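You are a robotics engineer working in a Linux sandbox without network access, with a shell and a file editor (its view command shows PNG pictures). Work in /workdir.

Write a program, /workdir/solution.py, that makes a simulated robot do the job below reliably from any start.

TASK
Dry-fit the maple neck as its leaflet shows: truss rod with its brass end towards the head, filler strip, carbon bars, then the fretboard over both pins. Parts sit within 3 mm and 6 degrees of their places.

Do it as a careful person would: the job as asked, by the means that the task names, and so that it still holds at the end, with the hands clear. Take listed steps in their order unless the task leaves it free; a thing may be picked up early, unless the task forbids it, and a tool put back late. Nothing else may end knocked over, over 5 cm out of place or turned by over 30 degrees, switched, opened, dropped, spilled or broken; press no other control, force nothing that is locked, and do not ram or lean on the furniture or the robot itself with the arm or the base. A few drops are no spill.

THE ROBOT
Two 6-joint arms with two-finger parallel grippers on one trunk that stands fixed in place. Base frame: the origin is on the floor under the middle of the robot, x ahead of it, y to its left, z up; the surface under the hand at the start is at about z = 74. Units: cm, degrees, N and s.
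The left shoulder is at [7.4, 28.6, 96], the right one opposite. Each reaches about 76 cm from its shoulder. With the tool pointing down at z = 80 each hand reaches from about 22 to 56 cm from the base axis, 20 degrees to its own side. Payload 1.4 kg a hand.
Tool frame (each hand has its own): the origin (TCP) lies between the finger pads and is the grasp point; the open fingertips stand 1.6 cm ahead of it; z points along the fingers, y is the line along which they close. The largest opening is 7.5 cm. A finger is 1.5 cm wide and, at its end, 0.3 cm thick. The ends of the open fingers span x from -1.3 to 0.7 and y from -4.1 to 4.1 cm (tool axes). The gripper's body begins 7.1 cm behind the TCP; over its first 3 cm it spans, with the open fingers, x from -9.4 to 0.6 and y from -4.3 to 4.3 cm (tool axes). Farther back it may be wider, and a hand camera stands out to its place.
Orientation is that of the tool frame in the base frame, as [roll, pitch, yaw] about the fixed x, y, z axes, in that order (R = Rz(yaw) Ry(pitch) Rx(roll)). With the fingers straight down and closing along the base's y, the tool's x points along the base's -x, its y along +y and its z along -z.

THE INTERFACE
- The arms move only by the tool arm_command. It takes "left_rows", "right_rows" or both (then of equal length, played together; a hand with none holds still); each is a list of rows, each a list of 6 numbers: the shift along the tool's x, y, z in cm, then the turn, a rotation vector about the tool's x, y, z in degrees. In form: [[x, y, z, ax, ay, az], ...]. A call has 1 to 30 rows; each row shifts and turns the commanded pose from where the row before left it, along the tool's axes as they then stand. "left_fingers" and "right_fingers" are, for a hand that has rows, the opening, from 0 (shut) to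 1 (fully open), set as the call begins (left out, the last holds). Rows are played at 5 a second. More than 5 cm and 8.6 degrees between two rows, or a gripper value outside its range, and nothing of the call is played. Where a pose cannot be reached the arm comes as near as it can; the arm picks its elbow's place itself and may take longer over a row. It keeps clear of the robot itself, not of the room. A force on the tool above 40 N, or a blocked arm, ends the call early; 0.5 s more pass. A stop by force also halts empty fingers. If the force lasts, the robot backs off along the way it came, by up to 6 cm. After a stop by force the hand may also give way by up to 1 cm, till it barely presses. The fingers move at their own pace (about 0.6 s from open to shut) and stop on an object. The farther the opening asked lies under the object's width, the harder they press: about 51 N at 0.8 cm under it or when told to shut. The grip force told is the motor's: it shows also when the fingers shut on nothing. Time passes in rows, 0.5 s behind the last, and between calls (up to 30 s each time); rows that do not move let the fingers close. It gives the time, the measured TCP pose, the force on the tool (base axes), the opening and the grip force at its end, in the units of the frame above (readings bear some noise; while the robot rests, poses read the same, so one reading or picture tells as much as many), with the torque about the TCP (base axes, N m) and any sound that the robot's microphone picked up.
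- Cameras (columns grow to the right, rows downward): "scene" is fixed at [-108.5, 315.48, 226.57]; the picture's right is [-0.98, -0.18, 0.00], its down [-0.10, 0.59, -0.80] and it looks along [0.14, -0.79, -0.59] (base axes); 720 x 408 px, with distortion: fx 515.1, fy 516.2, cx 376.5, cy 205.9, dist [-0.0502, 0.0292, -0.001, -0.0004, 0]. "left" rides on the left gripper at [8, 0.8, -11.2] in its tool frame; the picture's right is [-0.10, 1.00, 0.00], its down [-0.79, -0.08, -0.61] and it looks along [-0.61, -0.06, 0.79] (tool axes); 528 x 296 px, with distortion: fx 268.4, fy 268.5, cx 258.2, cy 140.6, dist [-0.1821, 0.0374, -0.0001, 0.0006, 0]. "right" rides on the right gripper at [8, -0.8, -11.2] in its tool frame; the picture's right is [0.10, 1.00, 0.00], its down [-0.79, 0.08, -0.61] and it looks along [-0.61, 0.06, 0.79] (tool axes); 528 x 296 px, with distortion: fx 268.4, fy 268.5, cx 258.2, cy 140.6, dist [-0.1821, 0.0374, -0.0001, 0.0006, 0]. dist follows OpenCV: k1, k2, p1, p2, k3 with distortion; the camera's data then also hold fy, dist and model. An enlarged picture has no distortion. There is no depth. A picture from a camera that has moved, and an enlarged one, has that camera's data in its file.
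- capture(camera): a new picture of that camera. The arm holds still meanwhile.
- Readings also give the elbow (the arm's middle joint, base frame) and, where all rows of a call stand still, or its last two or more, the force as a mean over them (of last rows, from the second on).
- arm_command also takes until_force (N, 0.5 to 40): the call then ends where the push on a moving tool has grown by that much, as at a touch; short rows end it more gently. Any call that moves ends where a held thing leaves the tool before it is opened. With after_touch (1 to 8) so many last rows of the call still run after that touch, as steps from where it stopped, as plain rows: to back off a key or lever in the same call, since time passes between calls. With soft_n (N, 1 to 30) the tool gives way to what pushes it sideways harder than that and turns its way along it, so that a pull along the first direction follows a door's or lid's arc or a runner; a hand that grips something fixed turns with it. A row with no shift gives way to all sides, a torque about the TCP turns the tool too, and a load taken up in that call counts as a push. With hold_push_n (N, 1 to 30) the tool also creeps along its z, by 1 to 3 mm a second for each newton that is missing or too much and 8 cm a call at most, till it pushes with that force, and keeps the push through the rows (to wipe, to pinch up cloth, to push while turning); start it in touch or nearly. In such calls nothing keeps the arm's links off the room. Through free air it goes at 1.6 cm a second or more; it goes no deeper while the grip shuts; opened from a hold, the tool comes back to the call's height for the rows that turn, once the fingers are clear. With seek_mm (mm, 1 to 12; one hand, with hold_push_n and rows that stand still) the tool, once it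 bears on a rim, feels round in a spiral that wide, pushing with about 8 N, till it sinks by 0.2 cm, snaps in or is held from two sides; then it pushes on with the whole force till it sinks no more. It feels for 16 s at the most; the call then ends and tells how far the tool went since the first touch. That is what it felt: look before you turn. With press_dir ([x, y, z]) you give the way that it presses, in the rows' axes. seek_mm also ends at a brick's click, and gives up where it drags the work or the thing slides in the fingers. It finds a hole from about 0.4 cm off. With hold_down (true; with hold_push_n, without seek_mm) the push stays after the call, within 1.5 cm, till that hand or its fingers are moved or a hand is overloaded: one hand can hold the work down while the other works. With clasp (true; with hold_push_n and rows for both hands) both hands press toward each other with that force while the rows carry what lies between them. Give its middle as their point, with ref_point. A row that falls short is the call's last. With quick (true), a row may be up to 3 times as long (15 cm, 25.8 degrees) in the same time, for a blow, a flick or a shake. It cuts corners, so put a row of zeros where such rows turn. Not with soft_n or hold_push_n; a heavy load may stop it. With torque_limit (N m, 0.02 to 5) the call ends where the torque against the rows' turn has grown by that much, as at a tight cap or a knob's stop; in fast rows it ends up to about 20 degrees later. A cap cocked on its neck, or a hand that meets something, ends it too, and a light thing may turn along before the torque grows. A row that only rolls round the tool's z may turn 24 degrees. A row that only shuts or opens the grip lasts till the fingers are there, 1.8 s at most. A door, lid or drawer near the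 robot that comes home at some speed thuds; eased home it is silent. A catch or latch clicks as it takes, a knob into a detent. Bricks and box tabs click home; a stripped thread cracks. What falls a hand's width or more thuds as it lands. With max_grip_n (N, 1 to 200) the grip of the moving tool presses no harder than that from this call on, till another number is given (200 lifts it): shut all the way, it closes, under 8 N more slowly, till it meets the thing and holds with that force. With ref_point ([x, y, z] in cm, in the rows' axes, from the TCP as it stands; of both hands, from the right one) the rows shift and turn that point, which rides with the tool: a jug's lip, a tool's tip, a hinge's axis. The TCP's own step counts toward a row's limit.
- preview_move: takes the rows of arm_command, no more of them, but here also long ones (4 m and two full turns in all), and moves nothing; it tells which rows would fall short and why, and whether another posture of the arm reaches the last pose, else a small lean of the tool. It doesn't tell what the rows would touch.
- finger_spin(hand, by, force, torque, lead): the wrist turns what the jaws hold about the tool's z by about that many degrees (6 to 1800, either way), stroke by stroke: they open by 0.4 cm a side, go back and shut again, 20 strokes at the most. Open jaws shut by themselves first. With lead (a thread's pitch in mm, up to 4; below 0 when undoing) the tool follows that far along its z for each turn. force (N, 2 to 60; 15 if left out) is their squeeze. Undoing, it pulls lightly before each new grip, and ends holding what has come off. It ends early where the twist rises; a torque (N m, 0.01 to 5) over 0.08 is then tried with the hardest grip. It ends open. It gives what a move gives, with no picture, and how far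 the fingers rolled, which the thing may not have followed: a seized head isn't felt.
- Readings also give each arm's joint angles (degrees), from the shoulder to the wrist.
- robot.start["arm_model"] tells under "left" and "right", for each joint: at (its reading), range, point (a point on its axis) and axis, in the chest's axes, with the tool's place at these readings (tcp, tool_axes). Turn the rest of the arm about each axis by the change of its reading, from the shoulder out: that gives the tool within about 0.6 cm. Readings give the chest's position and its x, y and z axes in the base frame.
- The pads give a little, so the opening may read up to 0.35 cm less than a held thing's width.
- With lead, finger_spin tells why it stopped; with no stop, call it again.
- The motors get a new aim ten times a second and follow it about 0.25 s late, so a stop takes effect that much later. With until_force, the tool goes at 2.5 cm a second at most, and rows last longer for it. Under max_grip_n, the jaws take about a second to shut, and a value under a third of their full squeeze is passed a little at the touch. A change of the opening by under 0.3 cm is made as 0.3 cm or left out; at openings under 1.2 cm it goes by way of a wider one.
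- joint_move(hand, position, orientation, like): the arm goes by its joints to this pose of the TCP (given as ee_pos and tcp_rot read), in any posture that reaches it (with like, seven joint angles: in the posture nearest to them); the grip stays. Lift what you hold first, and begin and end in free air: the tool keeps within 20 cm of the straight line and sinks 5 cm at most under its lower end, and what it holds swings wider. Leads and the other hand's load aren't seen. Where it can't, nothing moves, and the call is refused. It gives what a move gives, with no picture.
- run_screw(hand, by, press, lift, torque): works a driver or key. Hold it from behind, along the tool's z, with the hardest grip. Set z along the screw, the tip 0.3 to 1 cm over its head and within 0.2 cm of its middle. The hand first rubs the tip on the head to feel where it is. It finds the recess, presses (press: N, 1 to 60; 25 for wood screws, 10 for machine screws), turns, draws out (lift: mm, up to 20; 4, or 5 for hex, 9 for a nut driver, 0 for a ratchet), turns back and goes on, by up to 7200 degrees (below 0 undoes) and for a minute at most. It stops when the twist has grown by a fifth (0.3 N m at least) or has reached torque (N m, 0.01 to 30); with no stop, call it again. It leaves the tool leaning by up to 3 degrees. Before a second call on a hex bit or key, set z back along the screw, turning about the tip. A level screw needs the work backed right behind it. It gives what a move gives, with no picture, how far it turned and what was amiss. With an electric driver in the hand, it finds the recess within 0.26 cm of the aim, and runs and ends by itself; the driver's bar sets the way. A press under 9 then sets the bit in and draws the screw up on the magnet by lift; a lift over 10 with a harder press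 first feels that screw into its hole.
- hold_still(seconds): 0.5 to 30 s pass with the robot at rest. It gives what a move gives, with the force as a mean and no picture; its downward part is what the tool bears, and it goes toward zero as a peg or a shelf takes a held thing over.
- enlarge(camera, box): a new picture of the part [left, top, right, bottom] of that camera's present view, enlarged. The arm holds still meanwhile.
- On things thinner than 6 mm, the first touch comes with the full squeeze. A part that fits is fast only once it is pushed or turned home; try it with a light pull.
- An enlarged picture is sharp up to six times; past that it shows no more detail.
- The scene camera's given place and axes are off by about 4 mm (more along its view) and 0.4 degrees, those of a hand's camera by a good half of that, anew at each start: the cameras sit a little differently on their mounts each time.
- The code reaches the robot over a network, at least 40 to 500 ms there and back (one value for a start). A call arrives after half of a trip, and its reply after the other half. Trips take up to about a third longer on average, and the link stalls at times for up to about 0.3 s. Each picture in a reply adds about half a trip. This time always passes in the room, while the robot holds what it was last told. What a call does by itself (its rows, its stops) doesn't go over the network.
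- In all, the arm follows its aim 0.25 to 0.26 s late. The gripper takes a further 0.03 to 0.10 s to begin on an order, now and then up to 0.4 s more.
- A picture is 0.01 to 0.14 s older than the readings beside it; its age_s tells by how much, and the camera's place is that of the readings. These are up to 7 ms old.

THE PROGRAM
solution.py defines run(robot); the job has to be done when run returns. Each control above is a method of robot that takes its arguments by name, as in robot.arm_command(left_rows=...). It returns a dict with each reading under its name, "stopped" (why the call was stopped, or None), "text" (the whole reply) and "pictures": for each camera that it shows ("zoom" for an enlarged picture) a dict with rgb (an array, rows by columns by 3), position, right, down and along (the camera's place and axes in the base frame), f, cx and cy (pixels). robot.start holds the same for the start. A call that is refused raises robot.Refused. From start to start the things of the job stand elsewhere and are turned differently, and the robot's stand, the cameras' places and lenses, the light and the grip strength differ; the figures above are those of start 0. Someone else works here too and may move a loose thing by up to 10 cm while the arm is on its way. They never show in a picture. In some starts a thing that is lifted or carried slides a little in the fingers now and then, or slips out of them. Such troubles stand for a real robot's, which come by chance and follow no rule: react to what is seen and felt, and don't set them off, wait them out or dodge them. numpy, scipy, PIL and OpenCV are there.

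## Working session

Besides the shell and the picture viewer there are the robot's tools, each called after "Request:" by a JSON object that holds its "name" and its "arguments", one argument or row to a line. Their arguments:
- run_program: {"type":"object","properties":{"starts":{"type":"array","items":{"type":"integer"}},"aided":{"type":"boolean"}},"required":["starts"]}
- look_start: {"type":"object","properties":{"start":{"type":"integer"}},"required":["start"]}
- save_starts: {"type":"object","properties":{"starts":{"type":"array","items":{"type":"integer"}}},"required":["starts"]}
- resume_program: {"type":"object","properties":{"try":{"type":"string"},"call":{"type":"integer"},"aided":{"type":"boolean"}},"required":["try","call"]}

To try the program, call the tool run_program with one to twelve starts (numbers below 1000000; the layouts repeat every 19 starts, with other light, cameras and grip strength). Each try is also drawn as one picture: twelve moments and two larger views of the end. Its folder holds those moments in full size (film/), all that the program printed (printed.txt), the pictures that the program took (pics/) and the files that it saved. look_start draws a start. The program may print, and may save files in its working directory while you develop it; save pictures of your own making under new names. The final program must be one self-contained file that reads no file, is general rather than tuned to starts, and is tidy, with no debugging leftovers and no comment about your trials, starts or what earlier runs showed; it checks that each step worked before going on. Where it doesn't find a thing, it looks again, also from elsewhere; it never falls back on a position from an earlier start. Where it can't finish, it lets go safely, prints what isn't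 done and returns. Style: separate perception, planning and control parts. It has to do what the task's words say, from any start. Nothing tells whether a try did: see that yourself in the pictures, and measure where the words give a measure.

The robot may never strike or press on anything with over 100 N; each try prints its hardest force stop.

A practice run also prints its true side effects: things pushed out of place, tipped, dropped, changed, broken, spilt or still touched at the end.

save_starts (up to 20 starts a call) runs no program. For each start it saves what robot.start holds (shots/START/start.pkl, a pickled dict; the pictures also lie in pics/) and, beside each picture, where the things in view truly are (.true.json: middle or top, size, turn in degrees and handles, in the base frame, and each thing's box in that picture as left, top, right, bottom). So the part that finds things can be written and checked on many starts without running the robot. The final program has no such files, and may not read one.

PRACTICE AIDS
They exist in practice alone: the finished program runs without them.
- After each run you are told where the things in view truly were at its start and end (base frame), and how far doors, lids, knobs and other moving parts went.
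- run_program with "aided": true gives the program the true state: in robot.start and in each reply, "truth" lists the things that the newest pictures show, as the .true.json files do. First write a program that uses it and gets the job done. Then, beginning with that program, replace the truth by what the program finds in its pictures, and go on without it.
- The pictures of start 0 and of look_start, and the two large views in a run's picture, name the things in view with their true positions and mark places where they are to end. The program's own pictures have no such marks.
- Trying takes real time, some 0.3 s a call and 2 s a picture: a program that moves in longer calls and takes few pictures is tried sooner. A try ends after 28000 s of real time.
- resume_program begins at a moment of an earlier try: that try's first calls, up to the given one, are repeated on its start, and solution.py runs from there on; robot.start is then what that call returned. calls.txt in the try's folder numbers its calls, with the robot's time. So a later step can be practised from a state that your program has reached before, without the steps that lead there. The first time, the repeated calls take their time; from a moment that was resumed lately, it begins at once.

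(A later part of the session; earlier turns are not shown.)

Request:
{"name": "run_program", "arguments": {
  "starts": [9,5,18,11],
  "aided": true
}}

```text
start 9: the program ran to its end; ended at 186 s after 139 calls; force stops 0; side effects: none; picture: runs/018_start9/film.png
truly, at the start (base frame, cm): truss rod middle [40.9, 3.7, 75.7], turned -87.0 degrees; mahogany filler strip middle [34.9, 3.4, 75.5], turned -87.0 degrees; carbon bar middle [37.9, 3.5, 75.7], turned -87.0 degrees; carbon bar middle [44.0, 3.0, 75.7], turned -87.0 degrees; slotted fretboard middle [64.7, 0.7, 75.5], turned -91.0 degrees; strip rest middle [39.4, 3.9, 74.7], turned -87.0 degrees; tuner bushing middle [36.5, 35.5, 75.6], turned -5.0 degrees; tuner bushing middle [36.5, 38.7, 75.6], turned -22.0 degrees; tuner bushing middle [36.5, 41.9, 75.6], turned -39.0 degrees; bushing block middle [36.5, 43.5, 74.8], turned -90.0 degrees; tuner bushing middle [36.5, 45.1, 75.6], turned -56.0 degrees; slotted bone nut middle [41.8, 43.5, 74.5], turned -86.0 degrees; tuner bushing middle [36.5, 48.3, 75.6], turned -73.0 degrees; tuner bushing middle [36.5, 51.5, 75.6], turned -90.0 degrees; fretboard rest middle [64.7, 0.7, 74.6], turned -91.0 degrees
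truly, at the end (base frame, cm): truss rod middle [40.9, 3.7, 75.7], turned -87.0 degrees; mahogany filler strip middle [34.9, 3.4, 75.5], turned -87.0 degrees; carbon bar middle [37.9, 3.5, 75.7], turned -87.0 degrees; carbon bar middle [44.0, 3.0, 75.7], turned -87.0 degrees; slotted fretboard middle [54.0, 0.0, 77.7], turned -90.0 degrees; bushing block middle [36.5, 43.5, 74.8], turned -90.0 degrees; strip rest middle [39.4, 3.9, 74.7], turned -87.0 degrees
[ 17.9] swing left [64.88  1.38 75.81] [-0.75 10.62 -1.59] [63.86  1.34 75.8 ]
[ 41.1] swung [-0.27  0.37  0.02] [ 0.09  0.   -1.8 ]
[ 41.1] fretboard left [64.21  1.64 75.83] grip [-3.58 -0.19  0.44] [ 11.81 -44.32   1.75]
[ 64.1] fretboard in hand 5.28 [-0.19 -0.22 -0.08] [-1.82  0.98 -4.31]
[ 78.3] set_down/hover WW [ 1.99 -0.72  0.65  1.98 -0.88  0.95  1.97 -1.05  1.26]
[ 82.1] set_down/hover WW [ 1.99 -0.58  0.97  1.98 -0.67  1.13  1.97 -0.77  1.29]
[ 86.0] set_down/hover WW [ 2.08 -0.48  1.17  2.07 -0.64  1.32  2.06 -0.79  1.46]
[ 88.1] set_down WW [ 2.4  -1.07  0.7   2.42 -0.81  0.49  2.45 -0.55  0.29]
[ 99.5] left True [ 2.42 -1.08  0.71  2.44 -0.81  0.39  2.47 -0.54  0.06]
[ 99.5] fretboard left [53.32 -1.99 78.34] grip [-1.87 -0.    1.13] [  0. -35.   0.]
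[124.9] fretboard in hand 5.19 [-0.02  0.   -0.02] [ 0.27 -0.03  0.06]
[132.6] hover WW [-0.54 -0.12  0.67 -0.54 -0.19  1.08 -0.54 -0.25  1.49]
[136.4] hover WW [-0.36  0.02  0.64 -0.37 -0.14  0.98 -0.38 -0.29  1.32]
[140.3] hover WW [-0.34  0.12  1.28 -0.34  0.12  1.53 -0.34  0.12  1.79]
[142.3] first_pin/settle WW [-0.18 -0.28  0.69 -0.18 -0.33  1.02 -0.18 -0.39  1.36]
[144.7] first_pin/settle WW [-0.15 -0.17  0.88 -0.14 -0.1   1.08 -0.14 -0.02  1.28]
[146.9] first_pin/settle WW [-0.38  0.13  0.82 -0.38  0.08  1.08 -0.38  0.03  1.33]
[149.2] first_pin/settle WW [-0.19  0.11  0.78 -0.2   0.04  1.03 -0.2  -0.03  1.28]
[158.6] first_pin WW [-0.02 -0.05  0.11 -0.01 -0.02  0.42 -0.01  0.01  0.73]
[167.6] second_pin WW [-0.04 -0.06  0.16 -0.04 -0.03  0.14 -0.04  0.    0.12]
[179.1] left True [-0.05 -0.01  0.06 -0.05 -0.02  0.07 -0.05 -0.02  0.08]
real 238 sim 185.5 at 03:12:21

start 5: the program ran to its end; ended at 229 s after 161 calls; force stops 0; side effects: none; picture: runs/018_start5/film.png
truly, at the start (base frame, cm): truss rod middle [40.7, -17.2, 75.7], turned -83.0 degrees; mahogany filler strip middle [34.7, -17.9, 75.5], turned -83.0 degrees; carbon bar middle [37.7, -17.6, 75.7], turned -83.0 degrees; carbon bar middle [43.8, -17.6, 75.7], turned -83.0 degrees; slotted fretboard middle [65.0, -15.0, 75.5], turned -91.0 degrees; strip rest middle [39.2, -17.0, 74.7], turned -83.0 degrees; tuner bushing middle [36.5, 25.5, 75.6], turned -5.0 degrees; tuner bushing middle [36.5, 28.7, 75.6], turned -22.0 degrees; tuner bushing middle [36.5, 31.9, 75.6], turned -39.0 degrees; fretboard rest middle [65.0, -15.0, 74.6], turned -91.0 degrees; bushing block middle [36.5, 33.5, 74.8], turned -90.0 degrees; tuner bushing middle [36.5, 35.1, 75.6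], turned -56.0 degrees; slotted bone nut middle [41.8, 33.5, 74.5], turned -86.0 degrees
truly, at the end (base frame, cm): truss rod middle [40.7, -17.2, 75.7], turned -83.0 degrees; mahogany filler strip middle [34.7, -17.9, 75.5], turned -83.0 degrees; carbon bar middle [37.7, -17.6, 75.7], turned -83.0 degrees; carbon bar middle [43.8, -17.6, 75.7], turned -83.0 degrees; slotted fretboard middle [54.0, -10.1, 77.7], turned -90.0 degrees; tuner bushing middle [36.5, 25.5, 75.6], turned -5.0 degrees; bushing block middle [36.5, 33.5, 74.8], turned -90.0 degrees; slotted bone nut middle [41.8, 33.5, 74.5], turned -86.0 degrees; strip rest middle [39.2, -17.0, 74.7], turned -83.0 degrees
[ 17.8] swing right [ 65.95 -15.43  75.8 ] [ 5.05 10.94 -1.59] [ 64.82 -15.35  75.81]
[ 40.5] swung [-0.05  0.32  0.01] [0.3  0.01 1.13]
[ 40.5] fretboard right [ 65.14 -15.33  75.82] grip [-0.3  -0.16  0.45] [10.65 44.61  1.09]
[ 63.5] fretboard in hand 5.22 [ 0.08  0.02 -0.06] [0.98 0.05 1.47]
[ 78.4] set_down/hover WW [ 2.66 -0.63  0.67  2.66 -0.67  0.99  2.65 -0.72  1.3 ]
[ 82.2] set_down/hover WW [ 2.38 -0.53  1.29  2.37 -0.62  1.43  2.37 -0.72  1.58]
[ 84.4] set_down WW [ 2.09 -0.42  0.1   2.08 -0.44  0.35  2.08 -0.46  0.61]
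[ 95.3] left True [ 2.08 -0.43  0.11  2.07 -0.42  0.39  2.07 -0.42  0.66]
[ 95.3] fretboard right [ 54.73 -12.18  78.35] grip [-0.52 -0.    1.15] [ 0. 15.  0.]
[129.0] fretboard in hand 5.19 [-0.03  0.   -0.03] [-0.01 -0.05  0.02]
[142.0] hover WW [ 0.57  0.    0.67  0.57 -0.05  1.02  0.56 -0.11  1.38]
[145.9] hover WW [ 0.21 -0.01  0.67  0.21 -0.    0.98  0.2  -0.    1.28]
[149.7] hover WW [ 0.46  0.    0.66  0.45 -0.05  0.97  0.44 -0.11  1.27]
[153.5] hover WW [0.22 0.3  1.34 0.22 0.24 1.54 0.21 0.17 1.74]
[155.5] first_pin/settle WW [ 0.24 -0.09  0.72  0.23 -0.08  1.17  0.23 -0.06  1.63]
[164.7] first_pin WW [-0.16 -0.36  0.69 -0.14 -0.16  0.83 -0.13  0.05  0.97]
[167.5] withdraw WW [-0.39 -0.38  3.08 -0.37 -0.09  3.17 -0.35  0.19  3.26]
[170.7] hover WW [0.23 0.21 1.37 0.22 0.2  1.67 0.22 0.19 1.97]
[172.7] first_pin/settle WW [ 0.4  -0.18  0.72  0.39 -0.23  1.2   0.38 -0.28  1.67]
[174.9] first_pin/settle WW [ 0.48 -0.06  0.73  0.49 -0.01  1.1   0.49  0.04  1.48]
[177.0] first_pin/settle WW [ 0.18  0.    0.91  0.17 -0.01  1.14  0.17 -0.02  1.37]
[179.3] first_pin/settle WW [ 0.48 -0.09  0.71  0.47 -0.12  0.98  0.47 -0.15  1.25]
[190.6] first_pin WW [ 0.06 -0.02  0.16  0.06  0.01  0.56  0.05  0.05  0.96]
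[199.1] second_pin WW [ 0.06 -0.04  0.29  0.06 -0.04  0.43  0.06 -0.04  0.57]
[208.7] second_pin WW [ 0.06 -0.02  0.12  0.06 -0.02  0.11  0.06 -0.02  0.11]
[221.7] left True [ 0.06 -0.02  0.11  0.06 -0.01  0.09  0.06  0.01  0.06]
real 300 sim 228.6 at 03:13:24

start 18: the program ran to its end; ended at 97 s after 60 calls; force stops 0; side effects: none; picture: runs/018_start18/film.png
truly, at the start (base frame, cm): truss rod middle [39.9, -10.4, 75.7], turned -86.0 degrees; mahogany filler strip middle [33.9, -10.8, 75.5], turned -86.0 degrees; carbon bar middle [36.9, -10.7, 75.7], turned -86.0 degrees; carbon bar middle [42.9, -11.0, 75.7], turned -86.0 degrees; slotted fretboard middle [65.9, -14.7, 75.5], turned -87.0 degrees; strip rest middle [38.3, -10.1, 74.7], turned -86.0 degrees; tuner bushing middle [36.5, 25.5, 75.6], turned -5.0 degrees; tuner bushing middle [36.5, 28.7, 75.6], turned -22.0 degrees; tuner bushing middle [36.5, 31.9, 75.6], turned -39.0 degrees; bushing block middle [36.5, 33.5, 74.8], turned -90.0 degrees; tuner bushing middle [36.5, 35.1, 75.6], turned -56.0 degrees; slotted bone nut middle [41.8, 33.5, 74.5], turned -86.0 degrees; fretboard rest middle [65.9, -14.7, 74.6], turned -87.0 degrees; tuner bushing middle [36.5, 38.3, 75.6], turned -73.0 degrees
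truly, at the end (base frame, cm): truss rod middle [39.9, -10.4, 75.7], turned -86.0 degrees; mahogany filler strip middle [33.9, -10.8, 75.5], turned -86.0 degrees; carbon bar middle [36.9, -10.7, 75.7], turned -86.0 degrees; carbon bar middle [42.9, -11.0, 75.7], turned -86.0 degrees; slotted fretboard middle [64.4, -14.6, 75.5], turned -93.0 degrees; strip rest middle [38.3, -10.1, 74.7], turned -86.0 degrees; fretboard rest middle [65.8, -14.7, 74.6], turned -87.0 degrees; neck leaflet middle [83.3, -18.1, 87.3], turned -90.0 degrees; bushing block middle [36.5, 33.5, 74.8], turned -90.0 degrees
[ 24.3] swing right [ 67.2  -12.75  75.8 ] [ 4.65 11.86 -1.6 ] [ 65.39 -12.79  75.8 ]
[ 52.0] swung [-0.51  0.62  0.03] [0.15 0.01 2.84]
[ 52.0] fretboard right [ 66.03 -12.31  75.83] grip [ 1.66 -0.22  0.44] [12.97 44.   -4.59]
[ 72.7] TROUBLE the fretboard is no longer where it was
[ 85.9] TROUBLE the fretboard is out of reach
[ 93.5] TROUBLE the fretboard is out of reach
[ 93.5] EXC Trouble('the fretboard could not be fitted') [('main', 67), ('job', 4), ('run', 1890), ('fit', 1885)]
real 115 sim 93.5 at 03:10:19

start 11: the program ran to its end; ended at 243 s after 168 calls; force stops 0; side effects: none; picture: runs/018_start11/film.png
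truly, at the start (base frame, cm): truss rod middle [35.1, 2.3, 75.7], turned -91.0 degrees; mahogany filler strip middle [29.1, 2.4, 75.5], turned -91.0 degrees; carbon bar middle [32.1, 2.3, 75.7], turned -91.0 degrees; carbon bar middle [38.1, 1.4, 75.7], turned -91.0 degrees; slotted fretboard middle [60.6, -7.2, 75.5], turned -88.0 degrees; strip rest middle [33.6, 2.7, 74.7], turned -91.0 degrees; tuner bushing middle [31.5, 35.5, 75.6], turned -5.0 degrees; fretboard rest middle [60.6, -7.2, 74.6], turned -88.0 degrees; tuner bushing middle [31.5, 38.7, 75.6], turned -22.0 degrees; tuner bushing middle [31.5, 41.9, 75.6], turned -39.0 degrees; bushing block middle [31.5, 43.5, 74.8], turned -90.0 degrees; tuner bushing middle [31.5, 45.1, 75.6], turned -56.0 degrees
truly, at the end (base frame, cm): truss rod middle [35.1, 2.3, 75.7], turned -91.0 degrees; mahogany filler strip middle [29.1, 2.4, 75.5], turned -91.0 degrees; carbon bar middle [32.1, 2.3, 75.7], turned -91.0 degrees; carbon bar middle [38.1, 1.4, 75.7], turned -91.0 degrees; slotted fretboard middle [49.0, -0.1, 77.7], turned -90.0 degrees; bushing block middle [31.5, 43.5, 74.8], turned -90.0 degrees; strip rest middle [33.6, 2.7, 74.7], turned -91.0 degrees; gold tuner middle [33.6, 58.5, 76.0], turned -90.0 degrees; gold tuner middle [33.6, 64.4, 76.0], turned -95.0 degrees
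[ 18.0] swing right [60.21 -6.41 75.8 ] [ 7.06 11.67 -1.6 ] [58.4  -6.38 75.8 ]
[ 42.1] swung [-0.08 -0.07  0.04] [0.17 0.02 0.75]
[ 42.1] fretboard right [58.34 -6.3  75.83] grip [ 0.27 -0.    1.04] [ 0. 45.  0.]
[ 80.8] fretboard in hand 5.17 [-0.12  0.01  0.1 ] [ 0.36 -0.06 -0.53]
[ 94.5] hover WW [ 0.67 -0.09  0.88  0.66 -0.17  1.16  0.65 -0.26  1.44]
[ 98.5] hover WW [ 0.37 -0.14  0.94  0.37 -0.14  1.13  0.37 -0.15  1.33]
[102.1] first_pin/settle WW [ 0.13 -0.18  1.04  0.13 -0.14  1.11  0.14 -0.09  1.18]
[104.4] first_pin/settle WW [0.11 0.01 0.95 0.12 0.11 1.04 0.13 0.21 1.13]
[106.8] first_pin/settle WW [ 0.16 -0.02  0.91  0.16 -0.02  1.    0.16 -0.03  1.08]
[116.2] first_pin WW [-0.07 -0.26  0.5  -0.07 -0.17  0.78 -0.06 -0.08  1.07]
[119.3] withdraw WW [-0.15 -0.24  1.88 -0.16 -0.24  2.55 -0.17 -0.24  3.23]
[122.7] hover WW [ 0.35 -0.13  1.    0.35 -0.04  1.44  0.36  0.05  1.88]
[124.6] first_pin/settle WW [ 0.26 -0.03  0.92  0.25 -0.09  1.08  0.25 -0.14  1.24]
[135.7] first_pin WW [-0.07 -0.27  0.59 -0.07 -0.19  0.91 -0.07 -0.11  1.23]
[138.7] withdraw WW [-0.14 -0.3   2.13 -0.14 -0.3   2.75 -0.15 -0.31  3.38]
[142.3] hover WW [0.03 0.04 1.1  0.03 0.07 1.45 0.03 0.1  1.79]
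[153.6] first_pin WW [-0.12 -0.21  0.47 -0.12 -0.18  0.67 -0.12 -0.15  0.87]
[156.6] withdraw WW [-0.09 -0.47  1.94 -0.09 -0.48  2.37 -0.1  -0.49  2.81]
[160.0] hover WW [ 0.22 -0.06  1.22  0.22 -0.05  1.39  0.23 -0.04  1.57]
[162.2] first_pin/settle WW [ 0.23 -0.32  1.14  0.24 -0.14  1.27  0.25  0.05  1.41]
[164.4] first_pin/settle WW [ 0.15 -0.23  1.1   0.15 -0.12  1.25  0.16 -0.02  1.4 ]
[166.5] first_pin/settle WW [ 0.17  0.14  1.03  0.16  0.05  1.21  0.15 -0.05  1.39]
[168.7] first_pin/settle WW [0.22 0.09 0.96 0.22 0.11 1.19 0.22 0.13 1.42]
[182.3] first_pin WW [ 0.33  0.2   0.66  0.31 -0.01  0.82  0.29 -0.22  0.99]
[185.3] withdraw WW [-0.06 -0.13  3.04 -0.07 -0.26  3.01 -0.08 -0.38  2.97]
[185.3] TROUBLE the fretboard did not go over its pins
[194.6] hover WW [ 0.04 -0.06  1.35  0.05  0.02  1.44  0.06  0.11  1.52]
[196.8] first_pin/settle WW [ 0.27  0.08  0.71  0.25 -0.1   1.16  0.23 -0.28  1.62]
[206.2] first_pin WW [ 0.03 -0.08  0.25  0.03  0.03  0.79  0.04  0.14  1.34]
[214.4] second_pin WW [ 0.06 -0.02  0.16  0.06  0.03  0.36  0.06  0.08  0.56]
[225.0] second_pin WW [ 0.06 -0.01  0.13  0.06 -0.02  0.09  0.06 -0.04  0.05]
[237.2] left True [ 0.05 -0.01  0.11  0.05 -0.    0.07  0.06  0.01  0.03]
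real 328 sim 243.1 at 03:13:51
```

```bash
cd /workdir/dev && ls && wc -l c?_*.py && cat c1_geom.py c2_models.py
```

```text
__pycache__
ba0.pkl
ba0.py
ba1.pkl
ba1.py
board0.pkl
build.py
c1_geom.py
c2_models.py
c3_vision.py
c4_belief.py
c5_find.py
c6_plan.py
c7_control.py
c8_survey.py
c9_job.py
cc.py
collect.py
core.py
core_old.py
dbg.py
ed.py
err0.py
fit0.py
gp.py
harness.py
init.pkl
jc.py
kin.py
lay.py
lib.py
ml.py
neckpics.pkl
o1.py
o2.py
o3.py
o4.py
o5.py
o6.py
o7.py
old_job.txt
sh.py
sol_board.py
sol_stub.py
t1.py
t2.py
t3.py
t4.py
t5.py
t6.py
t7.py
tr.py
tx.py
vis.py
  195 c1_geom.py
  155 c2_models.py
  172 c3_vision.py
  254 c4_belief.py
  133 c5_find.py
  246 c6_plan.py
  142 c7_control.py
  181 c8_survey.py
  414 c9_job.py
 1892 total
import contextlib
import itertools

import cv2
import numpy as np
from scipy.spatial import ConvexHull
from scipy.spatial.transform import Rotation

rad = np.radians
HANDS = ("left", "right")
X_AXIS, Y_AXIS, Z_AXIS = np.eye(3)


# ======================================================================================
# Geometry (cm and radians; poses are 4 x 4 matrices, twists are (shift, turn))
# ======================================================================================

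CROSS = np.array([np.cross(np.eye(3), axis) for axis in np.eye(3)]).reshape(3, 9)


def skew(v):
    return (v @ CROSS).reshape(3, 3)


def rotation(vector):
    vector = np.asarray(vector, float)
    angle = np.linalg.norm(vector, axis=-1)[..., None, None]
    k = (vector @ CROSS).reshape(*vector.shape[:-1], 3, 3) / (angle + 1e-30)
    return np.eye(3) + np.sin(angle) * k + (1 - np.cos(angle)) * k @ k


def turn_of(matrix):
    return Rotation.from_matrix(matrix[..., :3, :3]).as_rotvec()


def pose_of(matrix, shift):
    pose = np.zeros((*np.broadcast_shapes(np.shape(matrix)[:-2], np.shape(shift)[:-1]), 4, 4))
    pose[..., :3, :3], pose[..., :3, 3], pose[..., 3, 3] = matrix, shift, 1
    return pose


def frame(shift=(0, 0, 0), turn=(0, 0, 0)):
    return pose_of(turn if np.ndim(turn) == 2 else rotation(turn), shift)


def inverse(pose):
    matrix = np.swapaxes(pose[..., :3, :3], -1, -2)
    return pose_of(matrix, -(matrix @ pose[..., :3, 3:])[..., 0])


def apply(pose, points):
    shift = pose[:3, 3] if pose.ndim == 2 else pose[..., None, :3, 3]
    return np.asarray(points, float) @ np.swapaxes(pose[..., :3, :3], -1, -2) + shift


def turned_about(point, matrix):
    return pose_of(matrix, point - matrix @ point)


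def adjoint(pose):
    """Maps a twist in the pose's own axes to a twist about the base's origin."""
    r = pose[:3, :3]
    return np.block([[r, skew(pose[:3, 3]) @ r], [np.zeros((3, 3)), r]])


def unit(v):
    return v / (np.linalg.norm(v, axis=-1, keepdims=True) + 1e-12)


def heading(pose):
    return np.arctan2(pose[1, 0], pose[0, 0])


class Hull:
    """A convex solid."""

    def __init__(self, corners):
        self.corners = np.asarray(corners, float)
        planes = ConvexHull(self.corners).equations
        self.planes = planes[np.unique(planes.round(5), axis=0, return_index=True)[1]]

    def blocks(self, eye, points, margin):
        """Which lines of sight from eye to the points pass within margin of the solid."""
        start = self.planes[:, :3] @ eye + self.planes[:, 3] - margin
        rate = (points - eye) @ self.planes[:, :3].T
        at = -start / np.where(np.abs(rate) < 1e-9, 1e-9, rate)
        enter = np.where(rate < 0, at, 0).max(axis=1)
        leave = np.where(rate >= 0, at, 1).min(axis=1)
        return np.maximum(enter, 0) < np.minimum(leave, 1)

    def distance(self, points):
        """A lower bound of the points' distance; negative inside."""
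        return (points @ self.planes[:, :3].T + self.planes[:, 3]).max(axis=-1)


def box(xs, ys, zs):
    return Hull([(x, y, z) for x in xs for y in ys for z in zs])


class Chain:
    """Forward and inverse kinematics of one arm. Postures and poses may come in arrays of any shape."""

    MOVING = [0, 1, 3, 4, 5, 6]
    LEVEL = rad([0, 0, 90, 0, 90, 0])  # the upper arm stands upright, and the forearm and the tool point ahead
    MASSES = np.array([0, 1.47, 0.98, 0.46, 0.4, 0.8])
    HAND_BALLS = np.array([(-4.5, 0, -14, 4.5), (-4.5, -3.5, -8.5, 5), (-4.5, 3.5, -8.5, 5), (3, 0, -12.5, 3),
                           (8, 0, -12, 3.2), (-1.2, -3.3, -2.5, 2.8), (-1.2, 3.3, -2.5, 2.8), (0, -3, 0.5, 1.5),
                           (0, 3, 0.5, 1.5)])

    def __init__(self, start, hand):
        model = start["arm_model"][hand]
        chest = frame(start["chest position"], Rotation.from_matrix(np.transpose(start["chest axes"])).as_matrix())
        self.low, self.high = (rad(model["range"])[self.MOVING] + rad([3, -3])).T
        self.low[2] = max(self.low[2], rad(24))  # the elbow stays on one side of its straight position
        self.home = rad(model["at"])[self.MOVING]
        self.points = apply(chest, model["point"])[self.MOVING]
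        self.axes = unit(np.array(model["axis"])[self.MOVING]) @ chest[:3, :3].T
        self.tool = chest @ frame(model["tcp"], Rotation.from_matrix(np.transpose(model["tool_axes"])).as_matrix())
        self.tool, self.points, self.axes = self.links(self.LEVEL)
        self.home = self.LEVEL

    def links(self, q):
        """The tool's pose, and a point and the direction of each joint's axis."""
        turns = rotation((q - self.home)[..., None] * self.axes)
        pose, points, axes = np.broadcast_to(np.eye(4), (*q.shape[:-1], 4, 4)), [], []
        for joint, (point, axis) in enumerate(zip(self.points, self.axes)):
            points.append(pose[..., :3, :3] @ point + pose[..., :3, 3])
            axes.append(pose[..., :3, :3] @ axis)
            pose = pose @ turned_about(point, turns[..., joint, :, :])
        return pose @ self.tool, np.stack(points, axis=-2), np.stack(axes, axis=-2)

    def forward(self, q):
        return self.links(q)[0]

    def twists(self, q):
        """The tool's twist, about the base's origin, for each joint."""
        _, points, axes = self.links(q)
        return np.c_[np.cross(points, axes), axes].T

    def inverse(self, tool):
        """The posture for a tool pose, in closed form; NaN where the arm is too short."""
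        p, axes = self.points, self.axes
        wrist = p[5] + (p[4] - p[5]) @ axes[5] * axes[5]
        upper, fore, last = (complex(*(b - a)[::2]) for a, b in ((p[1], p[2]), (p[2], p[3]), (p[3], wrist)))
        goal = tool[..., :3, :3] @ apply(inverse(self.tool), wrist) + tool[..., :3, 3] - p[0]
        yaw = np.arctan2(goal[..., 1], goal[..., 0])
        turn = rotation(-yaw[..., None] * Z_AXIS) @ tool[..., :3, :3]
        pitch, swing = np.arctan2(turn[..., 2, 2], turn[..., 0, 2]), np.arcsin(np.clip(turn[..., 1, 2], -1, 1))
        reach = (np.hypot(goal[..., 0], goal[..., 1]) + 1j * goal[..., 2] - complex(*(p[1] - p[0])[::2])
                 - last * np.exp(1j * pitch))
        cosine = (abs(reach) ** 2 - abs(upper) ** 2 - abs(fore) ** 2) / (2 * abs(upper * fore))
        bend = np.arccos(np.where(np.abs(cosine) <= 1, cosine, np.nan))
        elbow = bend + np.angle(fore / upper)
        shoulder = np.angle((upper + fore * np.exp(-1j * elbow)) * np.conj(reach))
        roll = np.arctan2(turn[..., 1, 0], turn[..., 1, 1])
        signs = np.sign([axes[0, 2], 1, 1, 1, axes[4, 2], axes[5, 0]])
        angles = np.stack([yaw, shoulder, elbow, -pitch - shoulder - elbow, swing, roll], axis=-1)
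        return self.LEVEL + signs * ((angles + np.pi) % (2 * np.pi) - np.pi)

    def room(self, q):
        """How far each joint is from its nearer limit; negative beyond it."""
        return np.nan_to_num(np.minimum(q - self.low, self.high - q), nan=-1)

    def weight_torques(self, q):
        tool, p, axes = self.links(q)
        centres = np.concatenate([(p[..., :-1, :] + p[..., 1:, :]) / 2, (2 * p[..., 5:, :] + tool[..., None, :3, 3]) / 3], -2)
        carried = np.triu(np.tile(self.MASSES, (6, 1)))
        levers = carried @ centres - carried.sum(axis=1)[:, None] * p
        return (axes * np.cross(levers, -0.0981 * Z_AXIS)).sum(axis=-1)

    def balls(self, q):
        """Spheres (x, y, z, radius) that enclose the arm (the first twelve), its gripper and its camera."""
        tool, p, _ = self.links(q)
        along = np.r_[np.linspace(1, 3, 11), 4]
        links = np.maximum(1 - np.abs(along[:, None] - np.arange(6)), 0) @ p
        centres = np.concatenate([links, apply(tool, self.HAND_BALLS[:, :3])], axis=-2)
        radii = np.broadcast_to(np.r_[[4.5] * 12, self.HAND_BALLS[:, 3]], centres.shape[:-1])
        return np.concatenate([centres, radii[..., None]], axis=-1)


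def clearance(balls, others):
    """The least gap between each set of spheres and the other spheres."""
    others = others.reshape(-1, 4)
    squares = (balls[..., None, :3] ** 2).sum(axis=-1) + (others[:, :3] ** 2).sum(axis=1) - 2 * balls[..., :3] @ others[:, :3].T
    return (np.sqrt(np.abs(squares)) - balls[..., 3:] - others[:, 3]).min(axis=(-2, -1))


def pointing_down(facing, lean=0.0, roll=0.0):
    """A tool orientation: the camera faces this heading, the fingers lean toward it and roll round it."""
    turns = [rotation(np.multiply.outer(*pair)) for pair in ((facing, Z_AXIS), (roll, X_AXIS), (lean, -Y_AXIS))]
    return turns[0] @ turns[1] @ turns[2] @ np.diag([-1.0, 1, -1])


def raised(pose, height):
    return frame(height * Z_AXIS) @ pose


# ======================================================================================
# Models of the things. The neck, the board and each strip have their own frame:
# x toward the head, z up, the origin on the top face.
# ======================================================================================

TABLE_Z = 74.0
REST_HEIGHT = 1.2       # the rests hold the parts this far over the table
NECK_HEIGHT = 3.4       # the neck's top face over the table
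NECK_LENGTH = 46.0
SIDE_CHANNEL_Y = 1.38
PINS = np.array([(-21.8, 1.9, 0.0), (21.5, -1.5, 0.0)])  # at the heel and at the head
PIN_HEIGHT = 0.62
SLEEVE_X, NUT_X = -1.1, 20.55  # the middles of the truss rod's blue sleeve and of its brass end
DOTS = [(14.57, 0), (8.63, 0), (3.34, 0), (-1.37, 0), (-7.5, 1.1), (-7.5, -1.1), (-12.64, 0), (-15.6, 0), (-18.24, 0)]
JIG_HALF_WIDTH = 5.0    # the jig's plate and clamps reach this far from the neck's middle
SUPPORT_X = 13.0        # the board's rest bears it this far from its middle
TIP_Z = 1.6             # the fingertips ahead of the TCP
TIP_X = (-0.5, 0.6)     # the span of their flat end
FULL_GAP = 7.5

# How the colour (red, green, blue) changes across an edge, toward its left.
ANY_STEP, BRIGHTER, BLUER, YELLOWER = np.array([(0, 0, 0), (0.4, 0.5, 0.1), (-0.7, 0, 0.7), (0.6, 0, -0.6)])


class Shape:
    """The edges of a rigid thing that show in pictures, and the solids that hide what lies behind."""

    def __init__(self, tolerance, solids=(), finest=np.inf):
        self.tolerance = tolerance  # how far the real edges may lie from these
        self.finest = finest        # edges this close to each other have to show apart
        self.solids = list(solids)
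        self.screens = []           # the solids that may hide some of the thing's own edges
        self.points, self.along, self.inward, self.step = np.zeros((4, 0, 3))
        self.faces = np.zeros((0, 2, 3))
        self.edge, self.long = np.zeros(0, int), np.zeros(0, bool)

    def add(self, points, along, faces, step, long):
        count = len(points)
        along = np.broadcast_to(along, (count, 3))
        self.points = np.r_[self.points, points]
        self.along = np.r_[self.along, along]
        self.inward = np.r_[self.inward, np.cross(faces[0], along)]
        self.faces = np.r_[self.faces, np.broadcast_to(faces, (count, 2, 3))]
        self.edge = np.r_[self.edge, np.full(count, self.edge.max(initial=-1) + 1)]
        self.step = np.r_[self.step, np.tile(step, (count, 1))]
        self.long = np.r_[self.long, np.full(count, long)]

    def line(self, a, b, faces=(Z_AXIS, Z_AXIS), step=ANY_STEP):
        """An edge between two faces, of which the first lies on its left."""
        a, b = np.array(a, float), np.array(b, float)
        length = np.linalg.norm(b - a)
        gap = min(0.25 * length, 0.25)
        steps = np.linspace(gap, length - gap, max(3, int(length / 0.12)))
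        self.add(a + np.outer(steps / length, b - a), (b - a) / length, faces, step, length > 8)

    def border(self, corners, z=0.0, step=ANY_STEP):
        """Edges from corner to corner of a level face, which lies on the left of the way."""
        for a, b in zip(corners, corners[1:]):
            self.line((*a, z), (*b, z), step=step)

    def ring(self, centre, radius, step):
        """A level circle; step is the change of colour toward its inside."""
        angles = np.linspace(0, 2 * np.pi, 12, endpoint=False)
        outward = np.c_[np.cos(angles), np.sin(angles), 0 * angles]
        self.add(centre + radius * outward, np.cross(Z_AXIS, outward), (Z_AXIS, Z_AXIS), step, False)

    def slab(self, corners, height):
        """All edges of a flat solid whose top face has these corners, counterclockwise."""
        top = np.array([(*corner, 0.0) for corner in corners])
        down = -height * Z_AXIS
        sides = np.cross(unit(np.roll(top, -1, axis=0) - top), Z_AXIS)
        for a, b, side, side_before in zip(top, np.roll(top, -1, axis=0), sides, np.roll(sides, 1, axis=0)):
            self.line(a, b, (Z_AXIS, side))
            self.line(a + down, b + down, (side, -Z_AXIS))
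            self.line(a, a + down, (side, side_before))
        self.solids.append(Hull(np.r_[top, top + down]))


def rectangle(x0, x1, half_width, y=0.0):
    return [(x0, y - half_width), (x1, y - half_width), (x1, y + half_width), (x0, y + half_width)]


def neck_shape():
    """The neck on its jig, which still shows when the board covers the neck."""
    outline = [(23, 2.35), (-23, 3.0), (-23, -3.0), (23, -2.35)]
    shape = Shape(0.008, [Hull([(x, y, z) for x, y in outline for z in (-0.06, -NECK_HEIGHT)])], 0.62)
    slot = [(23, -0.52), (20.4, -0.52), (20.4, -0.36), (-20.6, -0.36), (-20.6, 0.36), (20.4, 0.36), (20.4, 0.52),
            (23, 0.52)]
    for rim in (outline + slot, *(rectangle(-18.6, 18.6, 0.31, side * SIDE_CHANNEL_Y)[::-1] for side in (-1, 1))):
        shape.border(rim + rim[:1], step=BRIGHTER)
    shape.border(np.roll(rectangle(-25.49, 23, JIG_HALF_WIDTH), 2, axis=0).tolist(), -2.23)
    for side in (-1, 1):
        shape.ring((-24.31, 4.1 * side, -2.17), 0.37, BLUER)
        for x in (-18, 18):  # a clamp and its screw
            shape.border([(x + side * dx, side * y) for dx, y in ((1.98, 3.1), (1.98, 4.69), (-1.98, 4.69), (-1.98, 3.1))], -1.34)
            shape.ring((x, 3.8 * side, -1.27), 0.37, BLUER)
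            shape.solids.append(box((x - 2, x + 2), (2.4 * side, 4.7 * side), (-2.2, -1.4)))
    shape.solids.append(box((-25.4, 42), (-4.95, 4.95), (-NECK_HEIGHT, -2.3)))
    shape.screens = shape.solids
    return shape


def strip_shape(length, width, height):
    shape = Shape(0.025)
    shape.slab(rectangle(-length / 2, length / 2, width / 2), height)
    return shape


def rod_shape():
    shape = Shape(0.03, [box((19.45, 21.65), (-0.4, 0.4), (-0.9, -0.05))])
    shape.slab(rectangle(-21.65, 19.42, 0.31), 0.95)
    for x, step in ((-20.15, BLUER), (17.95, -BLUER), (19.47, YELLOWER)):  # steel, blue sleeve, steel, brass
        shape.line((x, 0.31, 0), (x, -0.31, 0), step=step)
        shape.line((x, -0.31, 0), (x, -0.31, -0.95), (-Y_AXIS, -Y_AXIS), step)
        shape.line((x, 0.31, -0.95), (x, 0.31, 0), (Y_AXIS, Y_AXIS), step)
    return shape


def board_shape():
    shape = Shape(0.015)
    shape.slab([(23, 2.3), (-23, 2.95), (-23, -2.95), (23, -2.3)], 0.6)
    for dot in DOTS:
        shape.ring((*dot, 0), 0.305, BRIGHTER)
    for hole in PINS:
        shape.ring(hole, 0.38, BRIGHTER)
        shape.ring(hole, 0.205, -BRIGHTER)
    return shape


def fingertip_shape():
    """The outline of the fully open fingers' ends, as the hand's own camera sees it."""
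    shape = Shape(0.008)
    for side in (-1, 1):
        for a, b in (((-0.45, 0, 1.6), (0.5, 0, 1.6)), ((-0.65, 0, 1.48), (-1.95, 0, -0.08)),
                     ((0.6, 0.29, 1.5), (0.6, 0.6, -0.2)), ((0.6, 0.02, 1.6), (0.6, 0.2, 1.6))):
            a, b = ((x, side * (y + 3.785), z) for x, y, z in (a, b))
            shape.line(a, b, (-Z_AXIS, X_AXIS))
    return shape


def finger_solids(side):
    """One finger in the tool's axes, as it stands with the gripper shut."""
    sections = [(TIP_Z, TIP_X[0], 0.28), (-0.5, -2.3, 0.75), (-3.7, -5.2, 2.1), (-5.0, -9.3, 2.5), (-6.8, -9.3, 2.5)]
    return [Hull([(x, side * y, z) for z, back, thick in pair for x in (back, 0.6) for y in (0, thick)])
            for pair in zip(sections, sections[1:])]


FINGERS = {side: finger_solids(side) for side in (-1, 1)}
BEAM_FRONT = 15.7  # the trunk's beam carries the arms, and reaches this far over the table
BEAM = box((-15, BEAM_FRONT), (-41.5, 41.5), (79.5, 86.6))
TRUNK = [box((-15, 16.5), (-42, 42), (74, 88)), box((0, 12), (-35, 35), (74, 99)), box((-5, 5), (-5, 5), (74, 140))]
GRIPPER_BODY = box((-9.6, 0.8), (-4.6, 4.6), (-13.0, -6.7))
HAND_CAMERA = box((7.2, 10.4), (-2.1, 2.1), (-13.6, -10.4))
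```

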